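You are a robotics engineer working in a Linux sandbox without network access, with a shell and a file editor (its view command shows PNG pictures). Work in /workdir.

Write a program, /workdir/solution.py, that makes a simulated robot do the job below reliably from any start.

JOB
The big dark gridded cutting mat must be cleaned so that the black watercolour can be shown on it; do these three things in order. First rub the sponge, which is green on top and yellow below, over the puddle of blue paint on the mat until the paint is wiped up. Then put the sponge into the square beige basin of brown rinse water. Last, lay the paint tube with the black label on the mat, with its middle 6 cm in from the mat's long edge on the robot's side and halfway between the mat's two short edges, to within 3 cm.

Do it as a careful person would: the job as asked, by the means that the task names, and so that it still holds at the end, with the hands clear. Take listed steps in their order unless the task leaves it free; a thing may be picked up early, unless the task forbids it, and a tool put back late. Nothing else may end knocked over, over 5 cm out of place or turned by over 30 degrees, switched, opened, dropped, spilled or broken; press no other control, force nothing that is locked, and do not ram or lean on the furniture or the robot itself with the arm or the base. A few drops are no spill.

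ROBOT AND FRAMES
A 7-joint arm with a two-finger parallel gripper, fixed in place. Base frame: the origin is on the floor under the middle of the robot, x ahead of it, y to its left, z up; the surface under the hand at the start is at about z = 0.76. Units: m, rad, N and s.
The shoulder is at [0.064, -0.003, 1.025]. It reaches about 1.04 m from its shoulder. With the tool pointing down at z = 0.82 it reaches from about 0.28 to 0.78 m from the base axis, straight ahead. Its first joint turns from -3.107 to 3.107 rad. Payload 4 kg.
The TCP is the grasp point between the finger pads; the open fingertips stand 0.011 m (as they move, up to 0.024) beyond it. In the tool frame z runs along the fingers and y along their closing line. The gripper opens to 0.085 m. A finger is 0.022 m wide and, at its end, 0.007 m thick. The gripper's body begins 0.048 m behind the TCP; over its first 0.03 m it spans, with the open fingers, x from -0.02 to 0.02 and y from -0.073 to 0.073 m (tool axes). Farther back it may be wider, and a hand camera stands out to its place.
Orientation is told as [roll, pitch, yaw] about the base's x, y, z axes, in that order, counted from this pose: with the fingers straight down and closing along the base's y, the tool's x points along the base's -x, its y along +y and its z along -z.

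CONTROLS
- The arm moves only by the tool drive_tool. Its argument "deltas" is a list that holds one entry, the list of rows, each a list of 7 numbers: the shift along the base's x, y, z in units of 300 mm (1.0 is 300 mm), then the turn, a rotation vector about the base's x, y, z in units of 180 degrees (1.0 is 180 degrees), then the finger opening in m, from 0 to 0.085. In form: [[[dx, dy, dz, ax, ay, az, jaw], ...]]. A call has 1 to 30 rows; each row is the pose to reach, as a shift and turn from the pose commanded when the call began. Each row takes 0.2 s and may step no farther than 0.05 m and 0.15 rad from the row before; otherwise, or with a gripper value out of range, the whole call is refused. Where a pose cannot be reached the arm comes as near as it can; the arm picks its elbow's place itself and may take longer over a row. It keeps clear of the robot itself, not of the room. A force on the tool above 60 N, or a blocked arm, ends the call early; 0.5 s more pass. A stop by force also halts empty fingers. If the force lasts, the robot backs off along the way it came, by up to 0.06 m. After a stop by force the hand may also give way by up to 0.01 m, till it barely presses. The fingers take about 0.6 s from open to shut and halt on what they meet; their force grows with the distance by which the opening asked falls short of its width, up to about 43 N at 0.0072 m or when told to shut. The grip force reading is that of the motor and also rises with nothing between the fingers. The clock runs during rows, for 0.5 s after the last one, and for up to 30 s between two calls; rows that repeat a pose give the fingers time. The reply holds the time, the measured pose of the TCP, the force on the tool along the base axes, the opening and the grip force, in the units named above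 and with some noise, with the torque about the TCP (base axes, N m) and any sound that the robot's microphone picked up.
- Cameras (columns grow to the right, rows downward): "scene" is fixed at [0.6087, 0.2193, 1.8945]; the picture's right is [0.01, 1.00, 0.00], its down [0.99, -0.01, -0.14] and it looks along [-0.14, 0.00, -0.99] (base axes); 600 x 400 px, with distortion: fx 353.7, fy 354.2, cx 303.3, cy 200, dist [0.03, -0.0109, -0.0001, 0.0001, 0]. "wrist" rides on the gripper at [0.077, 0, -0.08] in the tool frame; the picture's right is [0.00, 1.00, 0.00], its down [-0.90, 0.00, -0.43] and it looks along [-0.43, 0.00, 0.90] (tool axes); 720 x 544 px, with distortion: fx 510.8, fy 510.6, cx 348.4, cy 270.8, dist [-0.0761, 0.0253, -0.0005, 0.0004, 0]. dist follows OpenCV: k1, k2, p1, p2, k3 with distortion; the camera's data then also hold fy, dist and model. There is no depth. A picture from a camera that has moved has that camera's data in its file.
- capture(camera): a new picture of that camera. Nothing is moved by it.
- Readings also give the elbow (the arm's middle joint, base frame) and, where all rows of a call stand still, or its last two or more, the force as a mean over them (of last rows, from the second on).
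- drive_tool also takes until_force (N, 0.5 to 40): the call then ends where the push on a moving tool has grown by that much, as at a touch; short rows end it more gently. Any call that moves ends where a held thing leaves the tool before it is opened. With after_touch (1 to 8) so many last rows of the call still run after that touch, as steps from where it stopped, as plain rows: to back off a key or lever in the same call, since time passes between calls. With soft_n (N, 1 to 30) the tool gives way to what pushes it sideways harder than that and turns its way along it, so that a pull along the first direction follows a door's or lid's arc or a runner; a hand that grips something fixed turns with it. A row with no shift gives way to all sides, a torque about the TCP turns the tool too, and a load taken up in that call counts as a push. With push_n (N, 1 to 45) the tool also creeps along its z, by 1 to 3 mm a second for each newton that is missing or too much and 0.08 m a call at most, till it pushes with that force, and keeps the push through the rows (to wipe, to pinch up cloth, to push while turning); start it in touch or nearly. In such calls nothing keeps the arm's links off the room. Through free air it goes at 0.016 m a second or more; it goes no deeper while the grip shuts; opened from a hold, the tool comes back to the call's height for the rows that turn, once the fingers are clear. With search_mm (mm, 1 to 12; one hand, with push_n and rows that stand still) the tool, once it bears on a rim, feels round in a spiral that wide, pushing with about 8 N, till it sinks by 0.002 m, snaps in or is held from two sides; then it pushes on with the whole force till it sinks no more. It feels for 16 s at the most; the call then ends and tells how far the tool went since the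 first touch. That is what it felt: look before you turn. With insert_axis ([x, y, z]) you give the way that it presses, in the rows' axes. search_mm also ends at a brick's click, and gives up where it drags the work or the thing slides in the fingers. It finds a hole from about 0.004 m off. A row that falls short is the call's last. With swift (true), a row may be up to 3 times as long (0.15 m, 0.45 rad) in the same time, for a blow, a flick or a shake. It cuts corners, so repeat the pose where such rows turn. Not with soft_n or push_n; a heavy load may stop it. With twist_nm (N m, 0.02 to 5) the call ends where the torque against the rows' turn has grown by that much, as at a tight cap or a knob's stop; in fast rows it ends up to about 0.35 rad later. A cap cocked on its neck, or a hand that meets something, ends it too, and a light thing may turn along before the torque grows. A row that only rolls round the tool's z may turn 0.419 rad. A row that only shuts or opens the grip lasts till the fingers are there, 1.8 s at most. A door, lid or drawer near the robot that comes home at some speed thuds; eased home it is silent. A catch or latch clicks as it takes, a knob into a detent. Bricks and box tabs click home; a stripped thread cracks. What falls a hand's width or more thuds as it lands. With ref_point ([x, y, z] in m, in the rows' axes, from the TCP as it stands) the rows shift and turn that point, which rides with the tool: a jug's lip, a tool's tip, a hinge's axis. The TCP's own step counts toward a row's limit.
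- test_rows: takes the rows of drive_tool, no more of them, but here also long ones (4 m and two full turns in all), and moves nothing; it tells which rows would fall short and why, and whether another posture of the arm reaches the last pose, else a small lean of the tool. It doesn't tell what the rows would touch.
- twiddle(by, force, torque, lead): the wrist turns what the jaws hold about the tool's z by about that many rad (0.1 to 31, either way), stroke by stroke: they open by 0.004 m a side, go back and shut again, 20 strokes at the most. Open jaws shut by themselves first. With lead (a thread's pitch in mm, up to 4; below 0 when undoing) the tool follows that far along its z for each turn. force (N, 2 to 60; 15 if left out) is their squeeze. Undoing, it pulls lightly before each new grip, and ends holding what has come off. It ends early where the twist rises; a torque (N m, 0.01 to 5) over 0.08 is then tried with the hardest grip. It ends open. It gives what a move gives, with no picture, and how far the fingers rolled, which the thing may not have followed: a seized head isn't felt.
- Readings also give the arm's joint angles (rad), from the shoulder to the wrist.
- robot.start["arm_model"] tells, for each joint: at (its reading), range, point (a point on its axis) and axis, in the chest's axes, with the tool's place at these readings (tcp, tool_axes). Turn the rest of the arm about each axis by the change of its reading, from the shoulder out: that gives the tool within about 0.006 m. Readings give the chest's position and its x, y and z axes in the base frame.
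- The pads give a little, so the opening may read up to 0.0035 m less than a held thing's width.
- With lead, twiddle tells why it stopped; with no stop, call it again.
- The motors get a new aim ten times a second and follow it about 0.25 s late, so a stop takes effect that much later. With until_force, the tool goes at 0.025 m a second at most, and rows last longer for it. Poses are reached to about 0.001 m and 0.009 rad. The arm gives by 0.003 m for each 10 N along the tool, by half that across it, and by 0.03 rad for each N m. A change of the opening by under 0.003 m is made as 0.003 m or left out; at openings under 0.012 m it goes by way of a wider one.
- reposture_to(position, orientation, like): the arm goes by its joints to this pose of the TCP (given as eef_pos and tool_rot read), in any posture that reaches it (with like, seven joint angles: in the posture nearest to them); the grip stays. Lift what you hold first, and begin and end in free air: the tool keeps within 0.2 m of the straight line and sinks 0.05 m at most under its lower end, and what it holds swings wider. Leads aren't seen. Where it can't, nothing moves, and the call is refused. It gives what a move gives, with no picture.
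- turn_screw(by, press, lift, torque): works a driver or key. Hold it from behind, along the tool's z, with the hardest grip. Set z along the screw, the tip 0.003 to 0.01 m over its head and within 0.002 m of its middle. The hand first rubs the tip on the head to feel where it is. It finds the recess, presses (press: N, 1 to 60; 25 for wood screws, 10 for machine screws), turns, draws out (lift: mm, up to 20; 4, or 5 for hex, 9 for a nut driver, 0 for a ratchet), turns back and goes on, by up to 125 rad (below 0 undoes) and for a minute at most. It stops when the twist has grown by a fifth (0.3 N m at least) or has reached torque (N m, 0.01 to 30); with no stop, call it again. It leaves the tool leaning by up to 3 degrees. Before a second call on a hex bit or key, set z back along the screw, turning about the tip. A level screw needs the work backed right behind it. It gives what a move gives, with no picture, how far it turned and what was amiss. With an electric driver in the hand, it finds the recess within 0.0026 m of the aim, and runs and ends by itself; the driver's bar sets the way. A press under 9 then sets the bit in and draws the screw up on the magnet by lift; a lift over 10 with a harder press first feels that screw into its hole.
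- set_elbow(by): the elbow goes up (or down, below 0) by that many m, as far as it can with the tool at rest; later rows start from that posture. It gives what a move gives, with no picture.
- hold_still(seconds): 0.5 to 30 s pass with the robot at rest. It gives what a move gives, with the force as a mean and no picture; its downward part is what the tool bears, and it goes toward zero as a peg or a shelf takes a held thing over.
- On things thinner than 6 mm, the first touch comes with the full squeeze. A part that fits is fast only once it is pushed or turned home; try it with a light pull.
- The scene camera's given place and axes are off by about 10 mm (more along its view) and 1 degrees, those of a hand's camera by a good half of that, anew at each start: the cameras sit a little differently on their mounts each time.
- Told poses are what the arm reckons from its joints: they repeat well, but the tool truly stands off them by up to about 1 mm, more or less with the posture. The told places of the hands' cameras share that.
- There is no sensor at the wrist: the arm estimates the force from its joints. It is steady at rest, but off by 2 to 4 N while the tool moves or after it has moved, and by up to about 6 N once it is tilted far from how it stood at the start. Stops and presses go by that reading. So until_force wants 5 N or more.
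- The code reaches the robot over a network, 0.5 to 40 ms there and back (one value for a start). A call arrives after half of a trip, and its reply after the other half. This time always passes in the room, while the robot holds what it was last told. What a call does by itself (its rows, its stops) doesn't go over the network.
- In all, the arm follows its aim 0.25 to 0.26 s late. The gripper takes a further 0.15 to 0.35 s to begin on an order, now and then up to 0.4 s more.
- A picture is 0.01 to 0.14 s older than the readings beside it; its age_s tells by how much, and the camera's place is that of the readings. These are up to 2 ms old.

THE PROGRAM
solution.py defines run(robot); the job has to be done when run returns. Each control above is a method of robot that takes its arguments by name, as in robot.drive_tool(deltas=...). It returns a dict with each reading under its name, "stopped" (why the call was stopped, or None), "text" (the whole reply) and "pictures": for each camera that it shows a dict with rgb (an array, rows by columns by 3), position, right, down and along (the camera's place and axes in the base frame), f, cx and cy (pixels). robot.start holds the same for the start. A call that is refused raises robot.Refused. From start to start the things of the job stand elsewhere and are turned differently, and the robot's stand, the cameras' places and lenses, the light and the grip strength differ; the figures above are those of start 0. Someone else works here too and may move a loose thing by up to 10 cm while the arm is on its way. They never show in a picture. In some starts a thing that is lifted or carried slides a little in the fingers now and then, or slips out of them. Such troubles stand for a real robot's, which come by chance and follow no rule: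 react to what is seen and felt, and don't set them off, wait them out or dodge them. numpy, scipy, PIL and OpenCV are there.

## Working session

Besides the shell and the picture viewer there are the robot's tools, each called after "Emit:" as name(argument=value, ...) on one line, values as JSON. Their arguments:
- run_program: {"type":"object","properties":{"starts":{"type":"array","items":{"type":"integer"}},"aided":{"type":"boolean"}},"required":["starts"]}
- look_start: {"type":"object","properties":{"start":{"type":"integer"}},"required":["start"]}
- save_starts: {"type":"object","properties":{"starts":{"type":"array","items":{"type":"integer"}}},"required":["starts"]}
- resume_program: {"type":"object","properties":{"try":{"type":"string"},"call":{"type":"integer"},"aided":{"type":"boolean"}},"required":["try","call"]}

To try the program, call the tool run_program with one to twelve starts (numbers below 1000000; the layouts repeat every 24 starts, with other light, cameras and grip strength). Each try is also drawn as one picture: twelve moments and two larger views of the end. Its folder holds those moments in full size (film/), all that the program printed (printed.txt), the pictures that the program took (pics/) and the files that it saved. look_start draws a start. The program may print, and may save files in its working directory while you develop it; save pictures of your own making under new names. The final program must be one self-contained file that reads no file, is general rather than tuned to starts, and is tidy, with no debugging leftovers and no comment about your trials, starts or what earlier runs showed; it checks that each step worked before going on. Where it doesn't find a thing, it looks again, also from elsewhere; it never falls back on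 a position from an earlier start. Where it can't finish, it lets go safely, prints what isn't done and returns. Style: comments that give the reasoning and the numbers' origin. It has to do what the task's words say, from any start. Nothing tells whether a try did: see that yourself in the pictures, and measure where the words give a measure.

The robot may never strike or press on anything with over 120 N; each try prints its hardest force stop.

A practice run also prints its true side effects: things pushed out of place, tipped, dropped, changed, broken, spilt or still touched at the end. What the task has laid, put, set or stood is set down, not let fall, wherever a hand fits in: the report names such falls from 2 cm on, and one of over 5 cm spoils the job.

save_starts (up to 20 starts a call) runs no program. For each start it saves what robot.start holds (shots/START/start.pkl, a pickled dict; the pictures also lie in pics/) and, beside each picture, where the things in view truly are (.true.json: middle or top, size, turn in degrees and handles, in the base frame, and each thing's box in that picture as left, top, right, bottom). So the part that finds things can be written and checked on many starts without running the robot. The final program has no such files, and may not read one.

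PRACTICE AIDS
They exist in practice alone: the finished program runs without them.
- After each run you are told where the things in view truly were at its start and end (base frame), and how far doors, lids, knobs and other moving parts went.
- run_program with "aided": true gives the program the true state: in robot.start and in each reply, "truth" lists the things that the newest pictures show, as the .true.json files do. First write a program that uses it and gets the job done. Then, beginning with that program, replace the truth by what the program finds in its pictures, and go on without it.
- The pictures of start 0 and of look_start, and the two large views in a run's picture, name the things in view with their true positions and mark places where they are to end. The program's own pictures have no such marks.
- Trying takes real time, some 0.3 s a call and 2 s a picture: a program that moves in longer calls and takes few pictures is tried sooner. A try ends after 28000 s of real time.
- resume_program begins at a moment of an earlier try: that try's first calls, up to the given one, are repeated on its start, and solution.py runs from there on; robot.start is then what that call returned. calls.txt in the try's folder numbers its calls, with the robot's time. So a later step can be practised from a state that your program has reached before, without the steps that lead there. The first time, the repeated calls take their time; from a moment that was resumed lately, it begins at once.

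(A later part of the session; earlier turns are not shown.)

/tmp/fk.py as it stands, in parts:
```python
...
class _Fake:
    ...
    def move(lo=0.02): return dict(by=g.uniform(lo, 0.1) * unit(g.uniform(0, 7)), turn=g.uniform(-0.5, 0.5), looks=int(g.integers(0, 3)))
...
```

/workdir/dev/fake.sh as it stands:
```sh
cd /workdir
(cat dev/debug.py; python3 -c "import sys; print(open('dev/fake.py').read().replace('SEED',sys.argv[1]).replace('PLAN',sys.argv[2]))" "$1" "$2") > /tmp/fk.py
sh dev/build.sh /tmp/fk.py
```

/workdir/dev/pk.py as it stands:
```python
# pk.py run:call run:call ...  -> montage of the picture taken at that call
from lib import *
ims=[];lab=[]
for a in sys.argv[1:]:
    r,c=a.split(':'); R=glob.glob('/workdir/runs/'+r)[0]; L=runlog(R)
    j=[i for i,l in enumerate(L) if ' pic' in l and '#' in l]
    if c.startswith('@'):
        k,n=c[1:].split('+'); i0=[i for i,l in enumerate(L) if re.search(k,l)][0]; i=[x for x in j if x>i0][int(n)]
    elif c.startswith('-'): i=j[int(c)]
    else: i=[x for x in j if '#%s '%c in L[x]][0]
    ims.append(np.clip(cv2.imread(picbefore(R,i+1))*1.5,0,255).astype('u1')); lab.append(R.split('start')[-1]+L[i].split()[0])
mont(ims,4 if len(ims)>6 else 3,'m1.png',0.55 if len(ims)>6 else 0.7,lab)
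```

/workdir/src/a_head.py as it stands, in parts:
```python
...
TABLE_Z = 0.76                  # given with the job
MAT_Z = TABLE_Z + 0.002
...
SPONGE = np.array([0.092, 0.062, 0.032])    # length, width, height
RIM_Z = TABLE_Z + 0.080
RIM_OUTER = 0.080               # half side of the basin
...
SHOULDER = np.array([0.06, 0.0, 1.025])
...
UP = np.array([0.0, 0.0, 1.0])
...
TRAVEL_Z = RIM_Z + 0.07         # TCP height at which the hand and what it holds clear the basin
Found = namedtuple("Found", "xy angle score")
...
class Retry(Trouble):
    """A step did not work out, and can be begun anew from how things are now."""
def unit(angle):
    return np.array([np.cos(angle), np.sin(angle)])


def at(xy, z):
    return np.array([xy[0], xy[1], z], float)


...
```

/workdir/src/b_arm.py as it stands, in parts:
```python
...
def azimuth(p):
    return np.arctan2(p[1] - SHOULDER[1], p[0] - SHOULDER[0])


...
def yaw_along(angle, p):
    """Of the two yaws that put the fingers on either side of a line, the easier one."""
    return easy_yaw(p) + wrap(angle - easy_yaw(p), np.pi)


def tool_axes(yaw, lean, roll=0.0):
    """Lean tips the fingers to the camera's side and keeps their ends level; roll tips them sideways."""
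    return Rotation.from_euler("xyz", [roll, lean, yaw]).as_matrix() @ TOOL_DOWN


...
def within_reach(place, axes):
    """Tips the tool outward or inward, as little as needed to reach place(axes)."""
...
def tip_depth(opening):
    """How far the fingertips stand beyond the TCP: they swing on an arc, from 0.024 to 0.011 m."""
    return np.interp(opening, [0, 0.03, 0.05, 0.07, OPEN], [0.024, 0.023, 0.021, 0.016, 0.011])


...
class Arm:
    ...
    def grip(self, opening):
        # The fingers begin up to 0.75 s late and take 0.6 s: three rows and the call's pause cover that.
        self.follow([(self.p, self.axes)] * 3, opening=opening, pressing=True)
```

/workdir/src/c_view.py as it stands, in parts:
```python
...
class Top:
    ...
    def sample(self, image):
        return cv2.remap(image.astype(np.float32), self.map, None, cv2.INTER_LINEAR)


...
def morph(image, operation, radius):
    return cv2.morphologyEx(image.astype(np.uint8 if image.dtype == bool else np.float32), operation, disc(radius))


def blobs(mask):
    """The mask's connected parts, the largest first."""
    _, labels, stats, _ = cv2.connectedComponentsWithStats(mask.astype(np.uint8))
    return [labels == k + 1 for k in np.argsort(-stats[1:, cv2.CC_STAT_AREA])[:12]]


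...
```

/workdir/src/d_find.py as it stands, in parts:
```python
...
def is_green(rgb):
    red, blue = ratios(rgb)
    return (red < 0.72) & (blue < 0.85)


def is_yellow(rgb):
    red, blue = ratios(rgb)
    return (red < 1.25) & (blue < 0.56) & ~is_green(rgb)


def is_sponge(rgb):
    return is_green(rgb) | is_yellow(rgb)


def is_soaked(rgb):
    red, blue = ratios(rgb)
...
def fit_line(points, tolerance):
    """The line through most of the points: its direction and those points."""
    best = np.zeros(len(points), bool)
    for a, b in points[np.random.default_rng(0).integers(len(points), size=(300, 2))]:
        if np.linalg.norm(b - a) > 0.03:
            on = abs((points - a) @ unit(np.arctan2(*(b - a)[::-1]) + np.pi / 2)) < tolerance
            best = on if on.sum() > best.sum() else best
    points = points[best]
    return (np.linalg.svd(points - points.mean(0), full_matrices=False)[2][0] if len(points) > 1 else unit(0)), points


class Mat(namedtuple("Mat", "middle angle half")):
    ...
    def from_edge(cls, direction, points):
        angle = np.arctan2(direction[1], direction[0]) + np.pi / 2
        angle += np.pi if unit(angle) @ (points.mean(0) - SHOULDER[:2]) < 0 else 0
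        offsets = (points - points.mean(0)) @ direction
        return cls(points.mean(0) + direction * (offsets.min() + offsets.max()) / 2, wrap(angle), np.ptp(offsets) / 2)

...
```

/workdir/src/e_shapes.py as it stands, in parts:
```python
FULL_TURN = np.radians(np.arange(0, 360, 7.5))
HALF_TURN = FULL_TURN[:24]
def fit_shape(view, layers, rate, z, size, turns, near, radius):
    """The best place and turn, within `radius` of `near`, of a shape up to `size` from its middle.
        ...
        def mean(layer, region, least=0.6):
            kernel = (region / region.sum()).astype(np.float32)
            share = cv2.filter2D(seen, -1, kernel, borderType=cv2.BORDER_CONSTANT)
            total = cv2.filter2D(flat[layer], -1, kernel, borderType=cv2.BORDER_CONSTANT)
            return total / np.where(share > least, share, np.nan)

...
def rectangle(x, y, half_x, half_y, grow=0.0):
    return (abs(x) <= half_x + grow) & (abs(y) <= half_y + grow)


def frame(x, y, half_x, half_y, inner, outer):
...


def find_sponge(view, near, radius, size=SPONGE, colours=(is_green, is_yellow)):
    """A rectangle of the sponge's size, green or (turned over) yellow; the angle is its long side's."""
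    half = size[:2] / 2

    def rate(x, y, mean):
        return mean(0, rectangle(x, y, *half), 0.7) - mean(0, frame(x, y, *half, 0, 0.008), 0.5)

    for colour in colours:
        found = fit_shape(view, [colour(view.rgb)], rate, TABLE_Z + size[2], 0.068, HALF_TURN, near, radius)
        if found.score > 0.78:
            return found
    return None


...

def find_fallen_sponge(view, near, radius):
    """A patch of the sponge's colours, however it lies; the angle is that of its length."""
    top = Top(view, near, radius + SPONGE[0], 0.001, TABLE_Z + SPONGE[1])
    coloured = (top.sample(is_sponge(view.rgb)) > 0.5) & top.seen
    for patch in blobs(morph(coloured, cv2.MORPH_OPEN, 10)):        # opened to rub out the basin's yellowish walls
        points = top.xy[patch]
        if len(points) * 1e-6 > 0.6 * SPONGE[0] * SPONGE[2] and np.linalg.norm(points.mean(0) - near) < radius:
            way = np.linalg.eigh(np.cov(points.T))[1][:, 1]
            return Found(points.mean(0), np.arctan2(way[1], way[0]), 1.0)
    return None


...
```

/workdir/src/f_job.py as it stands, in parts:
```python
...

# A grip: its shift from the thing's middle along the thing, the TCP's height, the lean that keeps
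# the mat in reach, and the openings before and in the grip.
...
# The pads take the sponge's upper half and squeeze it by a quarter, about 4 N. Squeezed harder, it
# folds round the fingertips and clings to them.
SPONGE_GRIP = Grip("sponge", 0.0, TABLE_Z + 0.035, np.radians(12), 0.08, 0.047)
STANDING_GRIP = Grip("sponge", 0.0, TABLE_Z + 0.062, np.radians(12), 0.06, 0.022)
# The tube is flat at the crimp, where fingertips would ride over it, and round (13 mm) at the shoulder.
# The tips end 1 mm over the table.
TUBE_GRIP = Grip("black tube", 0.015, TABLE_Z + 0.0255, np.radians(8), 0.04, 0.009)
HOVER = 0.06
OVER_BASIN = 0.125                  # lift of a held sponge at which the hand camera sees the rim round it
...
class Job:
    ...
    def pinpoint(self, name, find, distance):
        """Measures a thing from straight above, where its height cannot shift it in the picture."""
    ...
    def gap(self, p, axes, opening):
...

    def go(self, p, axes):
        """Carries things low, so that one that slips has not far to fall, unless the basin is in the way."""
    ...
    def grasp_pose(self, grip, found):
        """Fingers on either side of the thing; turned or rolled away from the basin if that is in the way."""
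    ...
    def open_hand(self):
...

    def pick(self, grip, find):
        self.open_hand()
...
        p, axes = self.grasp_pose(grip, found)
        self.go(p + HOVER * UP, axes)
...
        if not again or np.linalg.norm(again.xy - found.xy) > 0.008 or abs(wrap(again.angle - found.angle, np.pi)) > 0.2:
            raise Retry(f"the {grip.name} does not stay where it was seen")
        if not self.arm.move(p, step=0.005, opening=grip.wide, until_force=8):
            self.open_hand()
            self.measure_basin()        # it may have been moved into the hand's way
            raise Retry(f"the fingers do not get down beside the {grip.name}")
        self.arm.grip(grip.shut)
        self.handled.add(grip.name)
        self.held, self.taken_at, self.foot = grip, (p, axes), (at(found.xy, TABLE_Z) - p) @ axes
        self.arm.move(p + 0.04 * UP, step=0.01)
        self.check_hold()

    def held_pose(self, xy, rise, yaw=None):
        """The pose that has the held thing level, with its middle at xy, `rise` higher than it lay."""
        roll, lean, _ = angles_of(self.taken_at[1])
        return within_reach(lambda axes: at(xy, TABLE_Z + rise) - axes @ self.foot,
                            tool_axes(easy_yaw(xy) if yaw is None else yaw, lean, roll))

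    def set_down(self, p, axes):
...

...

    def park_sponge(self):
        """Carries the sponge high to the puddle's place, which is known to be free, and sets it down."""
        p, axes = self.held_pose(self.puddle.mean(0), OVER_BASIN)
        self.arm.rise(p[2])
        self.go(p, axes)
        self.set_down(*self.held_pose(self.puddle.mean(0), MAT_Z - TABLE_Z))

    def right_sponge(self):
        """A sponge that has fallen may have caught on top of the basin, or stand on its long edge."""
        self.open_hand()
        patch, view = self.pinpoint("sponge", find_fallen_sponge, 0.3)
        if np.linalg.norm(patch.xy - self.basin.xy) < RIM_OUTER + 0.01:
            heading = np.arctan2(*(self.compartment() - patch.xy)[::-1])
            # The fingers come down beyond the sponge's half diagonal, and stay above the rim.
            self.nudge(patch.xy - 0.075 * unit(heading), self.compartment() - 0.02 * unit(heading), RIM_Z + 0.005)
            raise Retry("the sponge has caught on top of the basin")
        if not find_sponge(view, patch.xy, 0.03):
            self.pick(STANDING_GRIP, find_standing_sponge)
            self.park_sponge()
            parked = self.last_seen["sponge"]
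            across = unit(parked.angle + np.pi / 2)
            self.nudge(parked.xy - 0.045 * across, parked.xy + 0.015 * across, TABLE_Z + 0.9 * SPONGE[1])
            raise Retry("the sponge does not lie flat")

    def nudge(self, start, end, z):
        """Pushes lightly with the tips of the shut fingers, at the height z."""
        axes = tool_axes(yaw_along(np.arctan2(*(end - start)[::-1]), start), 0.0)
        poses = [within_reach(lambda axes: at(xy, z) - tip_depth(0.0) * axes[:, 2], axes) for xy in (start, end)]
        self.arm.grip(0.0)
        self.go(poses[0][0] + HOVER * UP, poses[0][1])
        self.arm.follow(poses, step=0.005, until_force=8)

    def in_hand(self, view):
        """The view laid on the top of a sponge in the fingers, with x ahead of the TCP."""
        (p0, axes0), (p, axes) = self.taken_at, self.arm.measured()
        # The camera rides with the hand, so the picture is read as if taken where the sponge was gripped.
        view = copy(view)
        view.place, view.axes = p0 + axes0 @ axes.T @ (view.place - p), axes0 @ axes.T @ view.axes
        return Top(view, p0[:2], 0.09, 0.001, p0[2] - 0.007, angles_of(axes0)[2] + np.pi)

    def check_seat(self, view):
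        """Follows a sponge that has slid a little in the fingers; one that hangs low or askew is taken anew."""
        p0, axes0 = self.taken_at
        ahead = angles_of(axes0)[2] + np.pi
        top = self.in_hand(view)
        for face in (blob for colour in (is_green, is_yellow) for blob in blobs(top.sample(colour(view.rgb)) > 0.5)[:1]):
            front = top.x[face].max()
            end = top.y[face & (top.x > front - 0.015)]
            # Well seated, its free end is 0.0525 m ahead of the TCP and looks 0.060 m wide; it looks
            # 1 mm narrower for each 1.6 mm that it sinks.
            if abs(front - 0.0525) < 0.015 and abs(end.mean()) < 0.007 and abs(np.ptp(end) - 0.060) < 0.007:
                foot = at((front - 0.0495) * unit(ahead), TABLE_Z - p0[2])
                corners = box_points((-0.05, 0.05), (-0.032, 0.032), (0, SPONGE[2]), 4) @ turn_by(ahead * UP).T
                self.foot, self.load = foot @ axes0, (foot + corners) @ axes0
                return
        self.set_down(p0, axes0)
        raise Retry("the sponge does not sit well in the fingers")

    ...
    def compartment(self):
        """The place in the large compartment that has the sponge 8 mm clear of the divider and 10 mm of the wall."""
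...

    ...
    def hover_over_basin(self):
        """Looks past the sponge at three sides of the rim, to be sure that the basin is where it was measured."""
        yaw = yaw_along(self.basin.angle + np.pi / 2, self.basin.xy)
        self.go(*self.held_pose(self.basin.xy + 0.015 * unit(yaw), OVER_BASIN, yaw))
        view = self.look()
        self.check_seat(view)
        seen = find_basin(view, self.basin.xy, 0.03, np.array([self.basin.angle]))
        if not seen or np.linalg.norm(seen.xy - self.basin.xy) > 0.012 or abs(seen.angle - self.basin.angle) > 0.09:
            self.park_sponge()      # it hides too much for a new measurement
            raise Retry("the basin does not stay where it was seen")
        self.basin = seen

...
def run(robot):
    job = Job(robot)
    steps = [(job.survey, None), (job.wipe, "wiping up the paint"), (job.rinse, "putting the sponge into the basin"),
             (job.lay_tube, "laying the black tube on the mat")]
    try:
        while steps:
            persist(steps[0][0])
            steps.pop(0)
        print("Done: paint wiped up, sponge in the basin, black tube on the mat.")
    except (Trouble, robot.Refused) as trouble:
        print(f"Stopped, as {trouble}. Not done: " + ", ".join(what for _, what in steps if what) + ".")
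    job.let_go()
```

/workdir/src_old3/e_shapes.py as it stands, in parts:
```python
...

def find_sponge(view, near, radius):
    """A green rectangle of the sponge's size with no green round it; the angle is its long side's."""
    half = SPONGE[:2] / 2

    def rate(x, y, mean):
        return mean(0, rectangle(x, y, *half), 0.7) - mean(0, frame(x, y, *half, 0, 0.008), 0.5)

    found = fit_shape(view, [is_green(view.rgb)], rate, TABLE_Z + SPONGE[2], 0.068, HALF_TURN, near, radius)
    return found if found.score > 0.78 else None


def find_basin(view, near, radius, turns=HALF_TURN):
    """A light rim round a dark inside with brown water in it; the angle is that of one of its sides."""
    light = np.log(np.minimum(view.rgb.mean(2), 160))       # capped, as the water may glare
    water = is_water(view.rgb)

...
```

```bash
cd /workdir && python3 - <<'E'
def sub(f,a,b,n=1):
    s=open(f).read(); assert s.count(a)>=1,(f,a); assert n==0 or s.count(a)==n,(f,a,s.count(a)); open(f,'w').write(s.replace(a,b))
def between(f,a,b,new):
    s=open(f).read(); i=s.index(a); j=s.index(b,i); open(f,'w').write(s[:i]+new+s[j:])
A,C,D,Ee,F='src/a_head.py','src/c_view.py','src/d_find.py','src/e_shapes.py','src/f_job.py'
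sub(A,'''def at(xy, z):''','''def heading(way):
    return np.arctan2(way[1], way[0])


def at(xy, z):''')
sub(A,"return np.arctan2(p[1] - SHOULDER[1], p[0] - SHOULDER[0])","return heading(p[:2] - SHOULDER[:2])")
sub(D,"np.arctan2(*(b - a)[::-1])","heading(b - a)")
sub(D,"np.arctan2(direction[1], direction[0])","heading(direction)")
between(Ee,'def find_sponge(','def find_fallen_sponge(','''def find_sponge(view, near, radius):
    """A rectangle of the sponge's size, green or (turned over) yellow; the angle is its long side's."""
    half = SPONGE[:2] / 2

    def rate(x, y, mean):
        return mean(0, rectangle(x, y, *half), 0.7) - mean(0, frame(x, y, *half, 0, 0.008), 0.5)

    for colour in (is_green, is_yellow):
        found = fit_shape(view, [colour(view.rgb)], rate, TABLE_Z + SPONGE[2], 0.068, HALF_TURN, near, radius)
        if found.score > 0.75:      # the sponge scores about 0.9, as its corners are round
            return found
    return None


''')
sub(Ee,'''            way = np.linalg.eigh(np.cov(points.T))[1][:, 1]
            return Found(points.mean(0), np.arctan2(way[1], way[0]), 1.0)''','''            return Found(points.mean(0), heading(np.linalg.eigh(np.cov(points.T))[1][:, 1]), 1.0)''')
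sub(Ee,"(top.sample(is_sponge(view.rgb)) > 0.5)","(top.sample(is_green(view.rgb) | is_yellow(view.rgb)) > 0.5)")
sub(D,'''def is_sponge(rgb):
    return is_green(rgb) | is_yellow(rgb)


''','')
sub(F,'''STANDING_GRIP = Grip("sponge", 0.0, TABLE_Z + 0.062, np.radians(12), 0.06, 0.022)
''','')
sub(F,'''    def pick(self, grip, find):
        self.open_hand()
        found, _ = self.pinpoint(grip.name, find, 0.27)
        p, axes = self.grasp_pose(grip, found)
''','''    def pick(self, grip, find):
        self.open_hand()
        found, _ = self.pinpoint(grip.name, find, 0.27)
        p, axes = self.grasp_pose(grip, found)
        if self.gap(p, axes, grip.wide) < 0.002:
            self.draw_away(found, FULL_TURN, grip.top)
            raise Retry(f"the {grip.name} lies too near the basin")
''')
sub(F,'''# A grip: its shift from the thing's middle along the thing, the TCP's height, the lean that keeps
# the mat in reach, and the openings before and in the grip.
Grip = namedtuple("Grip", "name shift z lean wide shut")''','''# A grip: the height of the thing's top, the grip's shift from its middle along it, the TCP's height,
# the lean that keeps the mat in reach, and the openings before and in the grip.
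Grip = namedtuple("Grip", "name top shift z lean wide shut")''')
sub(F,'Grip("sponge", 0.0,','Grip("sponge", TABLE_Z + SPONGE[2], 0.0,')
sub(F,'Grip("black tube", 0.015,','Grip("black tube", TABLE_Z + 0.013, 0.015,')
between(F,'    def park_sponge(','    def in_hand(','''    def right_sponge(self):
        """A sponge that has fallen may have caught on top of the basin, or stand on its edge."""
        self.open_hand()
        patch, view = self.pinpoint("sponge", find_fallen_sponge, 0.3)
        if np.linalg.norm(patch.xy - self.basin.xy) < RIM_OUTER + 0.01:
            way = unit(heading(self.compartment() - patch.xy))
            # The fingers come down beyond the sponge's half diagonal, and stay above the rim.
            self.nudge(patch.xy - 0.075 * way, self.compartment() - 0.02 * way, RIM_Z + 0.005)
            raise Retry("the sponge has caught on top of the basin")
        if not find_sponge(view, patch.xy, 0.03):
            self.draw_away(patch, (np.pi / 2, -np.pi / 2), SPONGE_GRIP.top)     # which lays it over
            raise Retry("the sponge does not lie flat")

''')
sub(F,'''    def held_pose(self''','''    def nudge(self, start, end, z):
        """Lowers the tips of the shut fingers to z, or onto what is higher, and draws them along lightly."""
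        upright = tool_axes(yaw_along(heading(end - start), start), 0.0)
        (p, axes), (q, last_axes) = (within_reach(lambda axes: at(xy, z) - tip_depth(0.0) * axes[:, 2], upright)
                                     for xy in (start, end))
        self.arm.grip(0.0)
        self.go(at(p, TRAVEL_Z + 0.01), axes)
        if not self.arm.move(p, step=0.005, until_force=7):
            self.arm.move(self.arm.p - 0.003 * UP, until_force=7)       # the hand gives way after a stop
        self.arm.move(q + (self.arm.p[2] - p[2]) * UP, last_axes, step=0.005, until_force=8)

    def draw_away(self, thing, turns, top):
        """Draws a thing by its top away from the basin and, as far as may be, from the table's edge."""
        wanted = unit(heading(thing.xy - self.basin.xy)) + 0.9 * unit(self.mat.angle)
        way = max((unit(thing.angle + turn) for turn in turns), key=wanted.dot)
        # Pressed in by 5 mm, which takes about 5 N, the sponge follows the fingertips.
        self.nudge(thing.xy + 0.006 * way, thing.xy + 0.05 * way, top - 0.005)

    def held_pose(self''')
sub(F,'''            self.park_sponge()      # it hides too much for a new measurement
''','''            # The sponge hides too much for a new measurement, so it waits on the wiped place.
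            self.go(*self.held_pose(self.puddle.mean(0), OVER_BASIN))
            self.set_down(*self.held_pose(self.puddle.mean(0), MAT_Z - TABLE_Z))
''')
sub(F,'''        for face in (blob for colour in (is_green, is_yellow) for blob in blobs(top.sample(colour(view.rgb)) > 0.5)[:1]):
''','''        masks = (morph(top.sample(colour(view.rgb)) > 0.5, cv2.MORPH_OPEN, 5) for colour in (is_green, is_yellow))
        for face in chain.from_iterable(blobs(mask)[:1] for mask in masks):
''')
E
sed -n '/def pick/,/def held_pose/p' src/f_job.py
```

```text
    def pick(self, grip, find):
        self.open_hand()
        found, _ = self.pinpoint(grip.name, find, 0.27)
        p, axes = self.grasp_pose(grip, found)
        self.go(p + HOVER * UP, axes)
        again = find(self.look(), found.xy, 0.015)
        if not again or np.linalg.norm(again.xy - found.xy) > 0.008 or abs(wrap(again.angle - found.angle, np.pi)) > 0.2:
            raise Retry(f"the {grip.name} does not stay where it was seen")
        if not self.arm.move(p, step=0.005, opening=grip.wide, until_force=8):
            self.open_hand()
            self.measure_basin()        # it may have been moved into the hand's way
            raise Retry(f"the fingers do not get down beside the {grip.name}")
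        self.arm.grip(grip.shut)
        self.handled.add(grip.name)
        self.held, self.taken_at, self.foot = grip, (p, axes), (at(found.xy, TABLE_Z) - p) @ axes
        self.arm.move(p + 0.04 * UP, step=0.01)
        self.check_hold()

    def held_pose(self, xy, rise, yaw=None):Traceback (most recent call last):
  File "<stdin>", line 11, in <module>
  File "<stdin>", line 2, in sub
AssertionError: ('src/a_head.py', 'return np.arctan2(p[1] - SHOULDER[1], p[0] - SHOULDER[0])')
```

```bash
cd /workdir && python3 - <<'E'
def sub(f,a,b,n=1):
    s=open(f).read(); assert s.count(a)>=1,(f,a); assert n==0 or s.count(a)==n,(f,a,s.count(a)); open(f,'w').write(s.replace(a,b))
def between(f,a,b,new):
    s=open(f).read(); i=s.index(a); j=s.index(b,i); open(f,'w').write(s[:i]+new+s[j:])
A,B,C,D,Ee,F='src/a_head.py','src/b_arm.py','src/c_view.py','src/d_find.py','src/e_shapes.py','src/f_job.py'
sub(B,"return np.arctan2(p[1] - SHOULDER[1], p[0] - SHOULDER[0])","return heading(p[:2] - SHOULDER[:2])")
sub(D,"np.arctan2(*(b - a)[::-1])","heading(b - a)")
sub(D,"np.arctan2(direction[1], direction[0])","heading(direction)")
between(Ee,'def find_sponge(','def find_fallen_sponge(','''def find_sponge(view, near, radius):
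    """A rectangle of the sponge's size, green or (turned over) yellow; the angle is its long side's."""
    half = SPONGE[:2] / 2

    def rate(x, y, mean):
        return mean(0, rectangle(x, y, *half), 0.7) - mean(0, frame(x, y, *half, 0, 0.008), 0.5)

    for colour in (is_green, is_yellow):
        found = fit_shape(view, [colour(view.rgb)], rate, TABLE_Z + SPONGE[2], 0.068, HALF_TURN, near, radius)
        if found.score > 0.75:      # the sponge scores 0.8 to 0.95, as its corners are round
            return found
    return None


''')
sub(Ee,'''            way = np.linalg.eigh(np.cov(points.T))[1][:, 1]
            return Found(points.mean(0), np.arctan2(way[1], way[0]), 1.0)''','''            return Found(points.mean(0), heading(np.linalg.eigh(np.cov(points.T))[1][:, 1]), 1.0)''')
sub(Ee,"(top.sample(is_sponge(view.rgb)) > 0.5)","(top.sample(is_green(view.rgb) | is_yellow(view.rgb)) > 0.5)")
sub(D,'''def is_sponge(rgb):
    return is_green(rgb) | is_yellow(rgb)


''','')
sub(F,'''STANDING_GRIP = Grip("sponge", 0.0, TABLE_Z + 0.062, np.radians(12), 0.06, 0.022)
''','')
sub(F,'''        p, axes = self.grasp_pose(grip, found)
''','''        p, axes = self.grasp_pose(grip, found)
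        if grip is SPONGE_GRIP and self.gap(p, axes, grip.wide) < 0.002:
            self.draw_away(found, FULL_TURN)
            raise Retry("the sponge lies too near the basin")
''')
between(F,'    def park_sponge(','    def in_hand(','''    def right_sponge(self):
        """A sponge that has fallen may have caught on top of the basin, or stand on its edge."""
        self.open_hand()
        patch, view = self.pinpoint("sponge", find_fallen_sponge, 0.3)
        if np.linalg.norm(patch.xy - self.basin.xy) < RIM_OUTER + 0.01:
            way = unit(heading(self.compartment() - patch.xy))
            # The fingers come down beyond the sponge's half diagonal, and stay above the rim.
            self.nudge(patch.xy - 0.075 * way, self.compartment() - 0.02 * way, RIM_Z + 0.005)
            raise Retry("the sponge has caught on top of the basin")
        if not find_sponge(view, patch.xy, 0.03):
            self.draw_away(patch, (np.pi / 2, -np.pi / 2))      # sideways, which lays it over
            raise Retry("the sponge does not lie flat")

    def draw_away(self, sponge, turns):
        """Draws the sponge by its top away from the basin and, as far as may be, from the table's edge."""
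        wanted = unit(heading(sponge.xy - self.basin.xy)) + 0.9 * unit(self.mat.angle)
        way = max((unit(sponge.angle + turn) for turn in turns), key=wanted.dot)
        # Pressed in by 5 mm, which takes about 5 N, it follows the fingertips.
        self.nudge(sponge.xy + 0.006 * way, sponge.xy + 0.05 * way, TABLE_Z + SPONGE[2] - 0.005)

    def nudge(self, start, end, z):
        """Lowers the tips of the shut fingers to z, or onto what is higher, and draws them along lightly."""
        upright = tool_axes(yaw_along(heading(end - start), start), 0.0)
        (p, axes), (q, last_axes) = (within_reach(lambda axes: at(xy, z) - tip_depth(0.0) * axes[:, 2], upright)
                                     for xy in (start, end))
        self.arm.grip(0.0)
        self.go(at(p, TRAVEL_Z + 0.01), axes)
        if not self.arm.move(p, step=0.005, until_force=7):
            self.arm.move(self.arm.p - 0.003 * UP, until_force=7)       # the hand gives way after a stop
        self.arm.move(q + (self.arm.p[2] - p[2]) * UP, last_axes, step=0.005, until_force=8)

''')
sub(F,'''            self.park_sponge()      # it hides too much for a new measurement
''','''            # The sponge hides too much for a new measurement, so it waits on the wiped place.
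            self.go(*self.held_pose(self.puddle.mean(0), OVER_BASIN))
            self.set_down(*self.held_pose(self.puddle.mean(0), MAT_Z - TABLE_Z))
''')
sub(F,'''        for face in (blob for colour in (is_green, is_yellow) for blob in blobs(top.sample(colour(view.rgb)) > 0.5)[:1]):
''','''        masks = (morph(top.sample(colour(view.rgb)) > 0.5, cv2.MORPH_OPEN, 5) for colour in (is_green, is_yellow))
        for face in chain.from_iterable(blobs(mask)[:1] for mask in masks):
''')
E
grep -c "def heading" src/a_head.py; sh dev/fake.sh 2 "_plan.update({'drop': dict(by=g.uniform(0.0, 0.11) * unit(g.uniform(0, 7)), turn=g.uniform(-0.6, 0.6))})
    if abs(_plan['drop']['by'][1] + 0.0856) > 0.001: _plan['drop'] = dict(by=None, turn=g.uniform(-0.15, 0.15), side=g.choice([-1, 1]) * g.uniform(0.08, 0.095))" && sed -i 's/(job.lay_tube, "laying the black tube on the mat")\]/]/; s/^    if d:$/    if d:\n        if d["by"] is None: d["by"] = abs(d["side"]) * max((unit(self.basin.angle), -unit(self.basin.angle)), key=lambda u: u @ unit(np.pi \/ 4))/' solution.py && python3 -m py_compile solution.py
```

```text
1
```

Emit:
run_program(starts=[103,108,120,121,122,123], aided=true)

```text
start 103: the program ran to its end; ended at 120 s after 65 calls; force stops 0; side effects: none; picture: runs/036_start103/film.png
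truly, at the start (base frame, m): sponge middle [0.249, 0.303, 0.776]; brush basin middle [0.61, 0.083, 0.8], turned -93.0 degrees; black paint tube middle [0.316, 0.429, 0.764], turned -45.0 degrees; cutting mat top [0.601, 0.531, 0.762], turned -45.0 degrees; white paint tube middle [0.249, 0.507, 0.764], turned -25.0 degrees; tube cap middle [0.341, 0.455, 0.768], turned -45.0 degrees; tube cap middle [0.264, 0.54, 0.768], turned -25.0 degrees
truly, at the end (base frame, m): sponge middle [0.609, 0.107, 0.79]; brush basin middle [0.61, 0.083, 0.8], turned -93.0 degrees; black paint tube middle [0.316, 0.429, 0.764], turned -45.0 degrees; cutting mat top [0.601, 0.531, 0.762], turned -45.0 degrees; watercolour set lid middle [0.82, 0.219, 0.779], turned to -0.0 degrees (shut 0.0, open 184.0); empty half pan middle [0.87, 0.113, 0.767], turned -63.0 degrees; pocket watercolour set middle [0.82, 0.22, 0.768], turned -41.0 degrees; empty half pan middle [0.905, 0.149, 0.767], turned -33.0 degrees; blue paint tube middle [0.97, 0.027, 0.764], turned -51.0 degrees
truly, parts that move: watercolour set lid turns from 0 (shut) to 184 (open) degrees: -0 at the start, -0 to -0 on the way, -0 at the end
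FAKE drop ([-0.027, -0.0856], -0.0261)
FAKE drop now
retry: rinse the sponge does not stay in the fingers
Done: paint wiped up, sponge in the basin, black tube on the mat.

start 108: the program ran to its end; ended at 148 s after 78 calls; force stops 0; side effects: none; picture: runs/036_start108/film.png
truly, at the start (base frame, m): sponge middle [0.425, 0.279, 0.776]; brush basin middle [0.602, 0.079, 0.8], turned 95.0 degrees; black paint tube middle [0.316, 0.5, 0.764], turned -45.0 degrees; cutting mat top [0.601, 0.601, 0.762], turned -45.0 degrees; tube cap middle [0.341, 0.525, 0.768], turned -45.0 degrees; white paint tube middle [0.249, 0.578, 0.764], turned -25.0 degrees
truly, at the end (base frame, m): sponge middle [0.602, 0.058, 0.789]; brush basin middle [0.602, 0.079, 0.8], turned 95.0 degrees; black paint tube middle [0.316, 0.5, 0.764], turned -45.0 degrees; cutting mat top [0.601, 0.601, 0.762], turned -45.0 degrees; empty half pan middle [0.87, 0.184, 0.767], turned -63.0 degrees; watercolour set lid middle [0.82, 0.29, 0.779], turned to -0.0 degrees (shut 0.0, open 184.0); pocket watercolour set middle [0.82, 0.29, 0.768], turned -41.0 degrees; empty half pan middle [0.905, 0.22, 0.767], turned -33.0 degrees
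truly, parts that move: watercolour set lid turns from 0 (shut) to 184 (open) degrees: -0 at the start, -0 to -0 on the way, -0 at the end
FAKE drop (None, -0.0416, 0.0870)
FAKE drop now
retry: rinse the sponge does not stay in the fingers
retry: right_sponge the sponge does not lie flat
Done: paint wiped up, sponge in the basin, black tube on the mat.

start 120: the program ran to its end; ended at 123 s after 65 calls; force stops 0; side effects: none; picture: runs/036_start120/film.png
truly, at the start (base frame, m): sponge middle [0.403, 0.352, 0.776]; brush basin middle [0.493, 0.179, 0.8], turned 140.0 degrees; black paint tube middle [0.316, 0.429, 0.764], turned -45.0 degrees; cutting mat top [0.601, 0.531, 0.762], turned -45.0 degrees; white paint tube middle [0.249, 0.507, 0.764], turned -25.0 degrees; tube cap middle [0.264, 0.54, 0.768], turned -25.0 degrees
truly, at the end (base frame, m): sponge middle [0.506, 0.164, 0.791]; brush basin middle [0.493, 0.179, 0.8], turned 140.0 degrees; cutting mat top [0.601, 0.531, 0.762], turned -45.0 degrees; watercolour set lid middle [0.82, 0.219, 0.779], turned to -0.0 degrees (shut 0.0, open 184.0); pocket watercolour set middle [0.82, 0.22, 0.768], turned -41.0 degrees
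truly, parts that move: watercolour set lid turns from 0 (shut) to 184 (open) degrees: -0 at the start, -0 to -0 on the way, -0 at the end
FAKE drop (None, 0.1398, -0.0933)
FAKE drop now
retry: rinse the sponge does not stay in the fingers
Done: paint wiped up, sponge in the basin, black tube on the mat.

start 121: the program ran to its end; ended at 142 s after 78 calls; force stops 0; side effects: none; picture: runs/036_start121/film.png
truly, at the start (base frame, m): sponge middle [0.561, 0.299, 0.776]; brush basin middle [0.704, 0.145, 0.8], turned 137.0 degrees; black paint tube middle [0.387, 0.5, 0.764], turned -45.0 degrees; cutting mat top [0.672, 0.601, 0.762], turned -45.0 degrees; white paint tube middle [0.319, 0.578, 0.764], turned -25.0 degrees
truly, at the end (base frame, m): sponge middle [0.717, 0.131, 0.789]; brush basin middle [0.704, 0.145, 0.8], turned 137.0 degrees; black paint tube middle [0.387, 0.5, 0.764], turned -45.0 degrees; cutting mat top [0.672, 0.601, 0.762], turned -45.0 degrees; watercolour set lid middle [0.891, 0.29, 0.779], turned to -0.0 degrees (shut 0.0, open 184.0); pocket watercolour set middle [0.891, 0.29, 0.768], turned -41.0 degrees; empty half pan middle [0.94, 0.184, 0.767], turned -63.0 degrees; empty half pan middle [0.976, 0.22, 0.767], turned -33.0 degrees
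truly, parts that move: watercolour set lid turns from 0 (shut) to 184 (open) degrees: -0 at the start, -0 to -0 on the way, -0 at the end
FAKE drop (None, 0.0151, -0.0880)
FAKE drop now
retry: rinse the sponge does not stay in the fingers
retry: right_sponge the sponge does not lie flat
Done: paint wiped up, sponge in the basin, black tube on the mat.

start 122: the program ran to its end; ended at 163 s after 87 calls; force stops 0; side effects: none; picture: runs/036_start122/film.png
truly, at the start (base frame, m): sponge middle [0.42, 0.274, 0.776]; brush basin middle [0.757, 0.08, 0.8], turned 61.0 degrees; black paint tube middle [0.387, 0.5, 0.764], turned -45.0 degrees; cutting mat top [0.672, 0.601, 0.762], turned -45.0 degrees
truly, at the end (base frame, m): sponge middle [0.745, 0.063, 0.79]; brush basin middle [0.757, 0.08, 0.8], turned 61.0 degrees; black paint tube middle [0.387, 0.5, 0.764], turned -45.0 degrees; cutting mat top [0.672, 0.601, 0.762], turned -45.0 degrees; empty half pan middle [0.94, 0.184, 0.767], turned -63.0 degrees; empty half pan middle [0.976, 0.219, 0.767], turned -33.0 degrees; blue paint tube middle [1.041, 0.098, 0.764], turned -51.0 degrees; watercolour set lid middle [0.91, 0.327, 0.779], turned to -0.0 degrees (shut 0.0, open 184.0); pocket watercolour set middle [0.91, 0.327, 0.768], turned -57.0 degrees; red paint tube middle [1.069, 0.052, 0.764], turned -42.0 degrees; tube cap middle [1.069, 0.12, 0.768], turned -51.0 degrees
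truly, parts that move: watercolour set lid turns from 0 (shut) to 184 (open) degrees: -0 at the start, -0 to -0 on the way, -0 at the end
FAKE drop (None, 0.0242, 0.0935)
FAKE drop now
retry: rinse the sponge does not stay in the fingers
retry: right_sponge the sponge does not lie flat
retry: right_sponge the sponge does not lie flat
Done: paint wiped up, sponge in the basin, black tube on the mat.

start 123: the program ran to its end; ended at 369 s after 202 calls; force stops 0; side effects: none; picture: runs/036_start123/film.png
truly, at the start (base frame, m): sponge middle [0.544, 0.296, 0.776]; brush basin middle [0.675, 0.144, 0.8], turned -20.0 degrees; black paint tube middle [0.387, 0.5, 0.764], turned -45.0 degrees; cutting mat top [0.672, 0.601, 0.762], turned -45.0 degrees
truly, at the end (base frame, m): sponge middle [0.873, 0.095, 0.777]; brush basin middle [0.675, 0.144, 0.8], turned -20.0 degrees; black paint tube middle [0.387, 0.5, 0.764], turned -45.0 degrees; cutting mat top [0.672, 0.601, 0.762], turned -45.0 degrees; empty half pan middle [0.94, 0.184, 0.767], turned -63.0 degrees; empty half pan middle [0.976, 0.219, 0.767], turned -33.0 degrees; watercolour set lid middle [0.891, 0.29, 0.779], turned to -0.0 degrees (shut 0.0, open 184.0); blue paint tube middle [1.041, 0.098, 0.764], turned -51.0 degrees; pocket watercolour set middle [0.891, 0.29, 0.768], turned -41.0 degrees; tube cap middle [1.069, 0.12, 0.768], turned -51.0 degrees; red paint tube middle [1.069, 0.052, 0.764], turned -42.0 degrees; tube cap middle [1.093, 0.079, 0.768], turned -42.0 degrees; yellow paint tube middle [1.114, 0.024, 0.764], turned -54.0 degrees; tube cap middle [1.143, 0.045, 0.768], turned -54.0 degrees; small canvas panel middle [1.177, 0.187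, 0.762], turned -39.0 degrees; large canvas panel middle [1.047, 0.403, 0.764], turned -48.0 degrees
truly, parts that move: watercolour set lid turns from 0 (shut) to 184 (open) degrees: -0 at the start, -0 to -0 on the way, -0 at the end
FAKE drop (None, -0.0792, 0.0915)
FAKE drop now
retry: rinse the sponge does not stay in the fingers
retry: rinse the sponge does not sit well in the fingers
retry: rinse the sponge does not sit well in the fingers
retry: rinse the sponge does not sit well in the fingers
retry: right_sponge the sponge does not lie flat
retry: rinse the sponge does not sit well in the fingers
retry: rinse the sponge does not sit well in the fingers
retry: rinse the sponge does not sit well in the fingers
retry: rinse the sponge does not sit well in the fingers
retry: rinse the sponge does not sit well in the fingers
Stopped, as the sponge does not sit well in the fingers. Not done: putting the sponge into the basin.
```

```bash
cd /workdir/dev && sed -n '/drop now/,$p' ../runs/036_start123/log.txt | cut -c1-170 | sed -n 14,40p; echo; sed -n '/drop now/,$p' ../runs/036_start122/log.txt | cut -c1-190 | sed -n 14,62p | grep -v " pic$";  python3 pk.py "036_start123:@grasp_pose sponge F.0.[78]+"{0,1} "036_start122:@drop now+"{1,2,3,4}
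```

```text
  sponge_is_in  -> False  [1.1s]
  > right_sponge 
    #44 drive(6) t92 [0.7425, 0.1442, 0.9565] F[-0.2, -0.1, 0.7] w0.0853/0.1
    #45 pic
    find_fallen_sponge [0.7593, 0.1125] 0.0500 -> None  [0.0s]
    find_fallen_sponge [0.7593, 0.1125] 0.1300 -> F(0.8296 0.1018 101 s1.00)  [0.1s]
    #46 drive(5) t94 [0.7806, 0.1301, 0.9517] F[0.4, -1.5, 0.4] w0.0853/0.0
    #47 pic
    find_fallen_sponge [0.8296, 0.1018] 0.0500 -> F(0.8295 0.0992 101 s1.00)  [0.0s]
    find_sponge [0.8295, 0.0992] 0.0300 -> F(0.8395 0.1006 102 s0.75)  [0.6s]
  > pick sponge 
    #48 drive(1) t95 [0.789, 0.1285, 0.9221] F[0.1, -1.6, 0.9] w0.0853/0.1
    #49 pic
    find_sponge [0.8295, 0.0992] 0.0500 -> F(0.8402 0.0999 102 s0.78)  [0.6s]
    grasp_pose sponge F(0.8402 0.0999 102 s0.78) -> ([0.8368, 0.0963, 0.795], rly[16, 10, -75])  [0.0s]
    #50 drive(30) t102 [0.8363, 0.0964, 0.9101] F[-1.0, -0.1, 0.6] w0.0853/0.1
    #51 drive(2) t104 [0.8367, 0.097, 0.8561] F[0.0, -0.9, 1.0] w0.0853/0.0
    #52 pic
    find_sponge [0.8402, 0.0999] 0.0150 -> F(0.8389 0.1032 102 s0.86)  [0.6s]
    #53 drive(12) t108 [0.8362, 0.0967, 0.7956] F[-0.7, 0.0, 1.2] w0.0805/0.2
    #54 drive(3) t110 [0.8369, 0.0969, 0.7974] F[-1.3, -0.8, 3.1] w0.0489/4.3 {sponge [0.844, 0.1, 0.776] 0.793 rel[-3, 1, 23]}
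    #55 drive(5) t112 [0.8371, 0.0965, 0.8349] F[0.7, -0.4, -0.2] w0.0483/2.7 {sponge [0.847, 0.1, 0.809] 0.827 rel[-4, 3, 28]}
  #56 pic
  > set_down [0.8368, 0.0963, 0.795] rly[16, 10, -75]
    #57 drive(1) t113 [0.837, 0.0961, 0.8306] F[-0.2, 0.5, -0.2] w0.0483/3.3 {sponge [0.847, 0.1, 0.805] 0.823 rel[-3, 3, 27]}
    #58 drive(8) t115 [0.8376, 0.0966, 0.7978] F[-1.2, -0.5, 4.5] w0.0489/4.0 {sponge [0.846, 0.1, 0.776] 0.793 rel[-3, 2, 23]}
    #59 drive(3) t116 [0.8365, 0.096, 0.7948] F[0.6, 0.4, 0.8] w0.0807/0.2 {sponge [0.845, 0.099, 0.777] 0.794 rel[-3, 4, 19]}

  sponge_is_in  -> False  [1.0s]
  > right_sponge 
    #44 drive(3) t85 [0.7782, 0.1275, 0.9553] F[-2.0, 0.4, 1.9] w0.0853/0.0
    find_fallen_sponge [0.7971, 0.1633] 0.0500 -> None  [0.0s]
    find_fallen_sponge [0.7971, 0.1633] 0.1300 -> F(0.8175 0.2285 -178 s1.00)  [0.1s]
    #46 drive(11) t88 [0.7813, 0.2284, 0.9549] F[0.0, 0.8, 1.8] w0.0853/0.1
    find_fallen_sponge [0.8175, 0.2285] 0.0500 -> F(0.8214 0.2354 179 s1.00)  [0.0s]
    find_sponge [0.8214, 0.2354] 0.0300 -> None  [0.7s]
    > nudge [0.8215, 0.2414] [0.8224, 0.2854] 0.7870
      #48 drive(3) t91 [0.7813, 0.2282, 0.9556] F[0.5, 0.4, 1.9] w0.0000/16.6
      #49 drive(16) t95 [0.8146, 0.2393, 0.92] F[-0.1, -0.6, -0.5] w0.0000/16.7
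      #50 drive(22) t100 [0.8151, 0.2398, 0.8132] F[-1.8, 1.3, 4.1] w0.0000/11.3 {sponge [0.822, 0.236, 0.78] 0.804 rel[-7, -2, 33]}
      #51 drive(9) t102 [0.8153, 0.2794, 0.8129] F[-1.7, -1.6, 4.1] w0.0000/11.0 {sponge [0.822, 0.265, 0.789] 0.824 rel[-17, 0, 23]}
    RETRY the sponge does not lie flat
> rinse 
  #52 drive(4) t103 [0.8145, 0.2823, 0.9065] F[-1.1, 0.7, -1.0] w0.0000/16.4 {sponge [0.823, 0.268, 0.784] 0.807}
  #53 drive(3) t105 [0.8144, 0.2825, 0.9062] F[0.1, 1.3, -0.8] w0.0853/0.1
  > measure_basin 
    #54 drive(10) t108 [0.7405, 0.0503, 1.0155] F[-0.7, 0.4, 0.7] w0.0853/0.0
    find_basin [0.7578, 0.0806] 0.0500 -> F(0.7578 0.0806 61 s0.92)  [0.8s]
    find_divider F(0.7578 0.0806 61 s0.92) -> 1.0734  [0.0s]
  measure_basin  -> V  [0.8s]
  sponge_in_basin F(0.7578 0.0806 61 s0.92) -> False  [0.0s]
  sponge_is_in  -> False  [0.9s]
  > right_sponge 
    #56 drive(8) t111 [0.7862, 0.2365, 0.9553] F[-0.7, -0.6, 0.9] w0.0853/0.0
    find_fallen_sponge [0.8214, 0.2354] 0.0500 -> F(0.8231 0.2656 -180 s1.00)  [0.0s]
    #58 drive(1) t112 [0.7881, 0.2665, 0.9553] F[1.6, 1.7, 0.2] w0.0853/0.1
    find_fallen_sponge [0.8231, 0.2656] 0.0500 -> F(0.8231 0.2687 179 s1.00)  [0.0s]
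    find_sponge [0.8231, 0.2687] 0.0300 -> None  [0.7s]
    > nudge [0.8232, 0.2747] [0.8241, 0.3187] 0.7870
      #60 drive(3) t115 [0.788, 0.2658, 0.9556] F[1.8, 1.7, 0.3] w0.0000/16.0
      #61 drive(16) t118 [0.8157, 0.2714, 0.9189] F[-2.0, 0.4, -1.6] w0.0000/16.5
      #62 drive(23) t123 [0.8169, 0.2725, 0.8129] F[0.1, 0.7, 3.7] w0.0000/11.5 {sponge [0.824, 0.269, 0.779] 0.8 rel[-7, -3, 34]}
      #63 drive(9) t126 [0.8163, 0.3166, 0.8143] F[-0.1, -0.8, 4.4] w0.0000/11.3 {sponge [0.823, 0.3, 0.79] 0.826 rel[-20, -1, 23]}
    RETRY the sponge does not lie flat
> rinse 
  #64 drive(4) t127 [0.815, 0.315, 0.9076] F[0.0, 0.1, -0.6] w0.0000/16.2 {sponge [0.815, 0.267, 0.778] 0.794}
  #65 drive(3) t129 [0.815, 0.3149, 0.9066] F[0.3, 0.1, 0.2] w0.0853/0.2
  > measure_basin 
    #66 drive(9) t132 [0.7396, 0.0511, 1.0122] F[-0.1, 1.3, 1.0] w0.0853/0.1
    find_basin [0.7578, 0.0806] 0.0500 -> F(0.7578 0.0813 61 s0.92)  [1.1s]
    find_divider F(0.7578 0.0813 61 s0.92) -> 1.0734  [0.0s]
```

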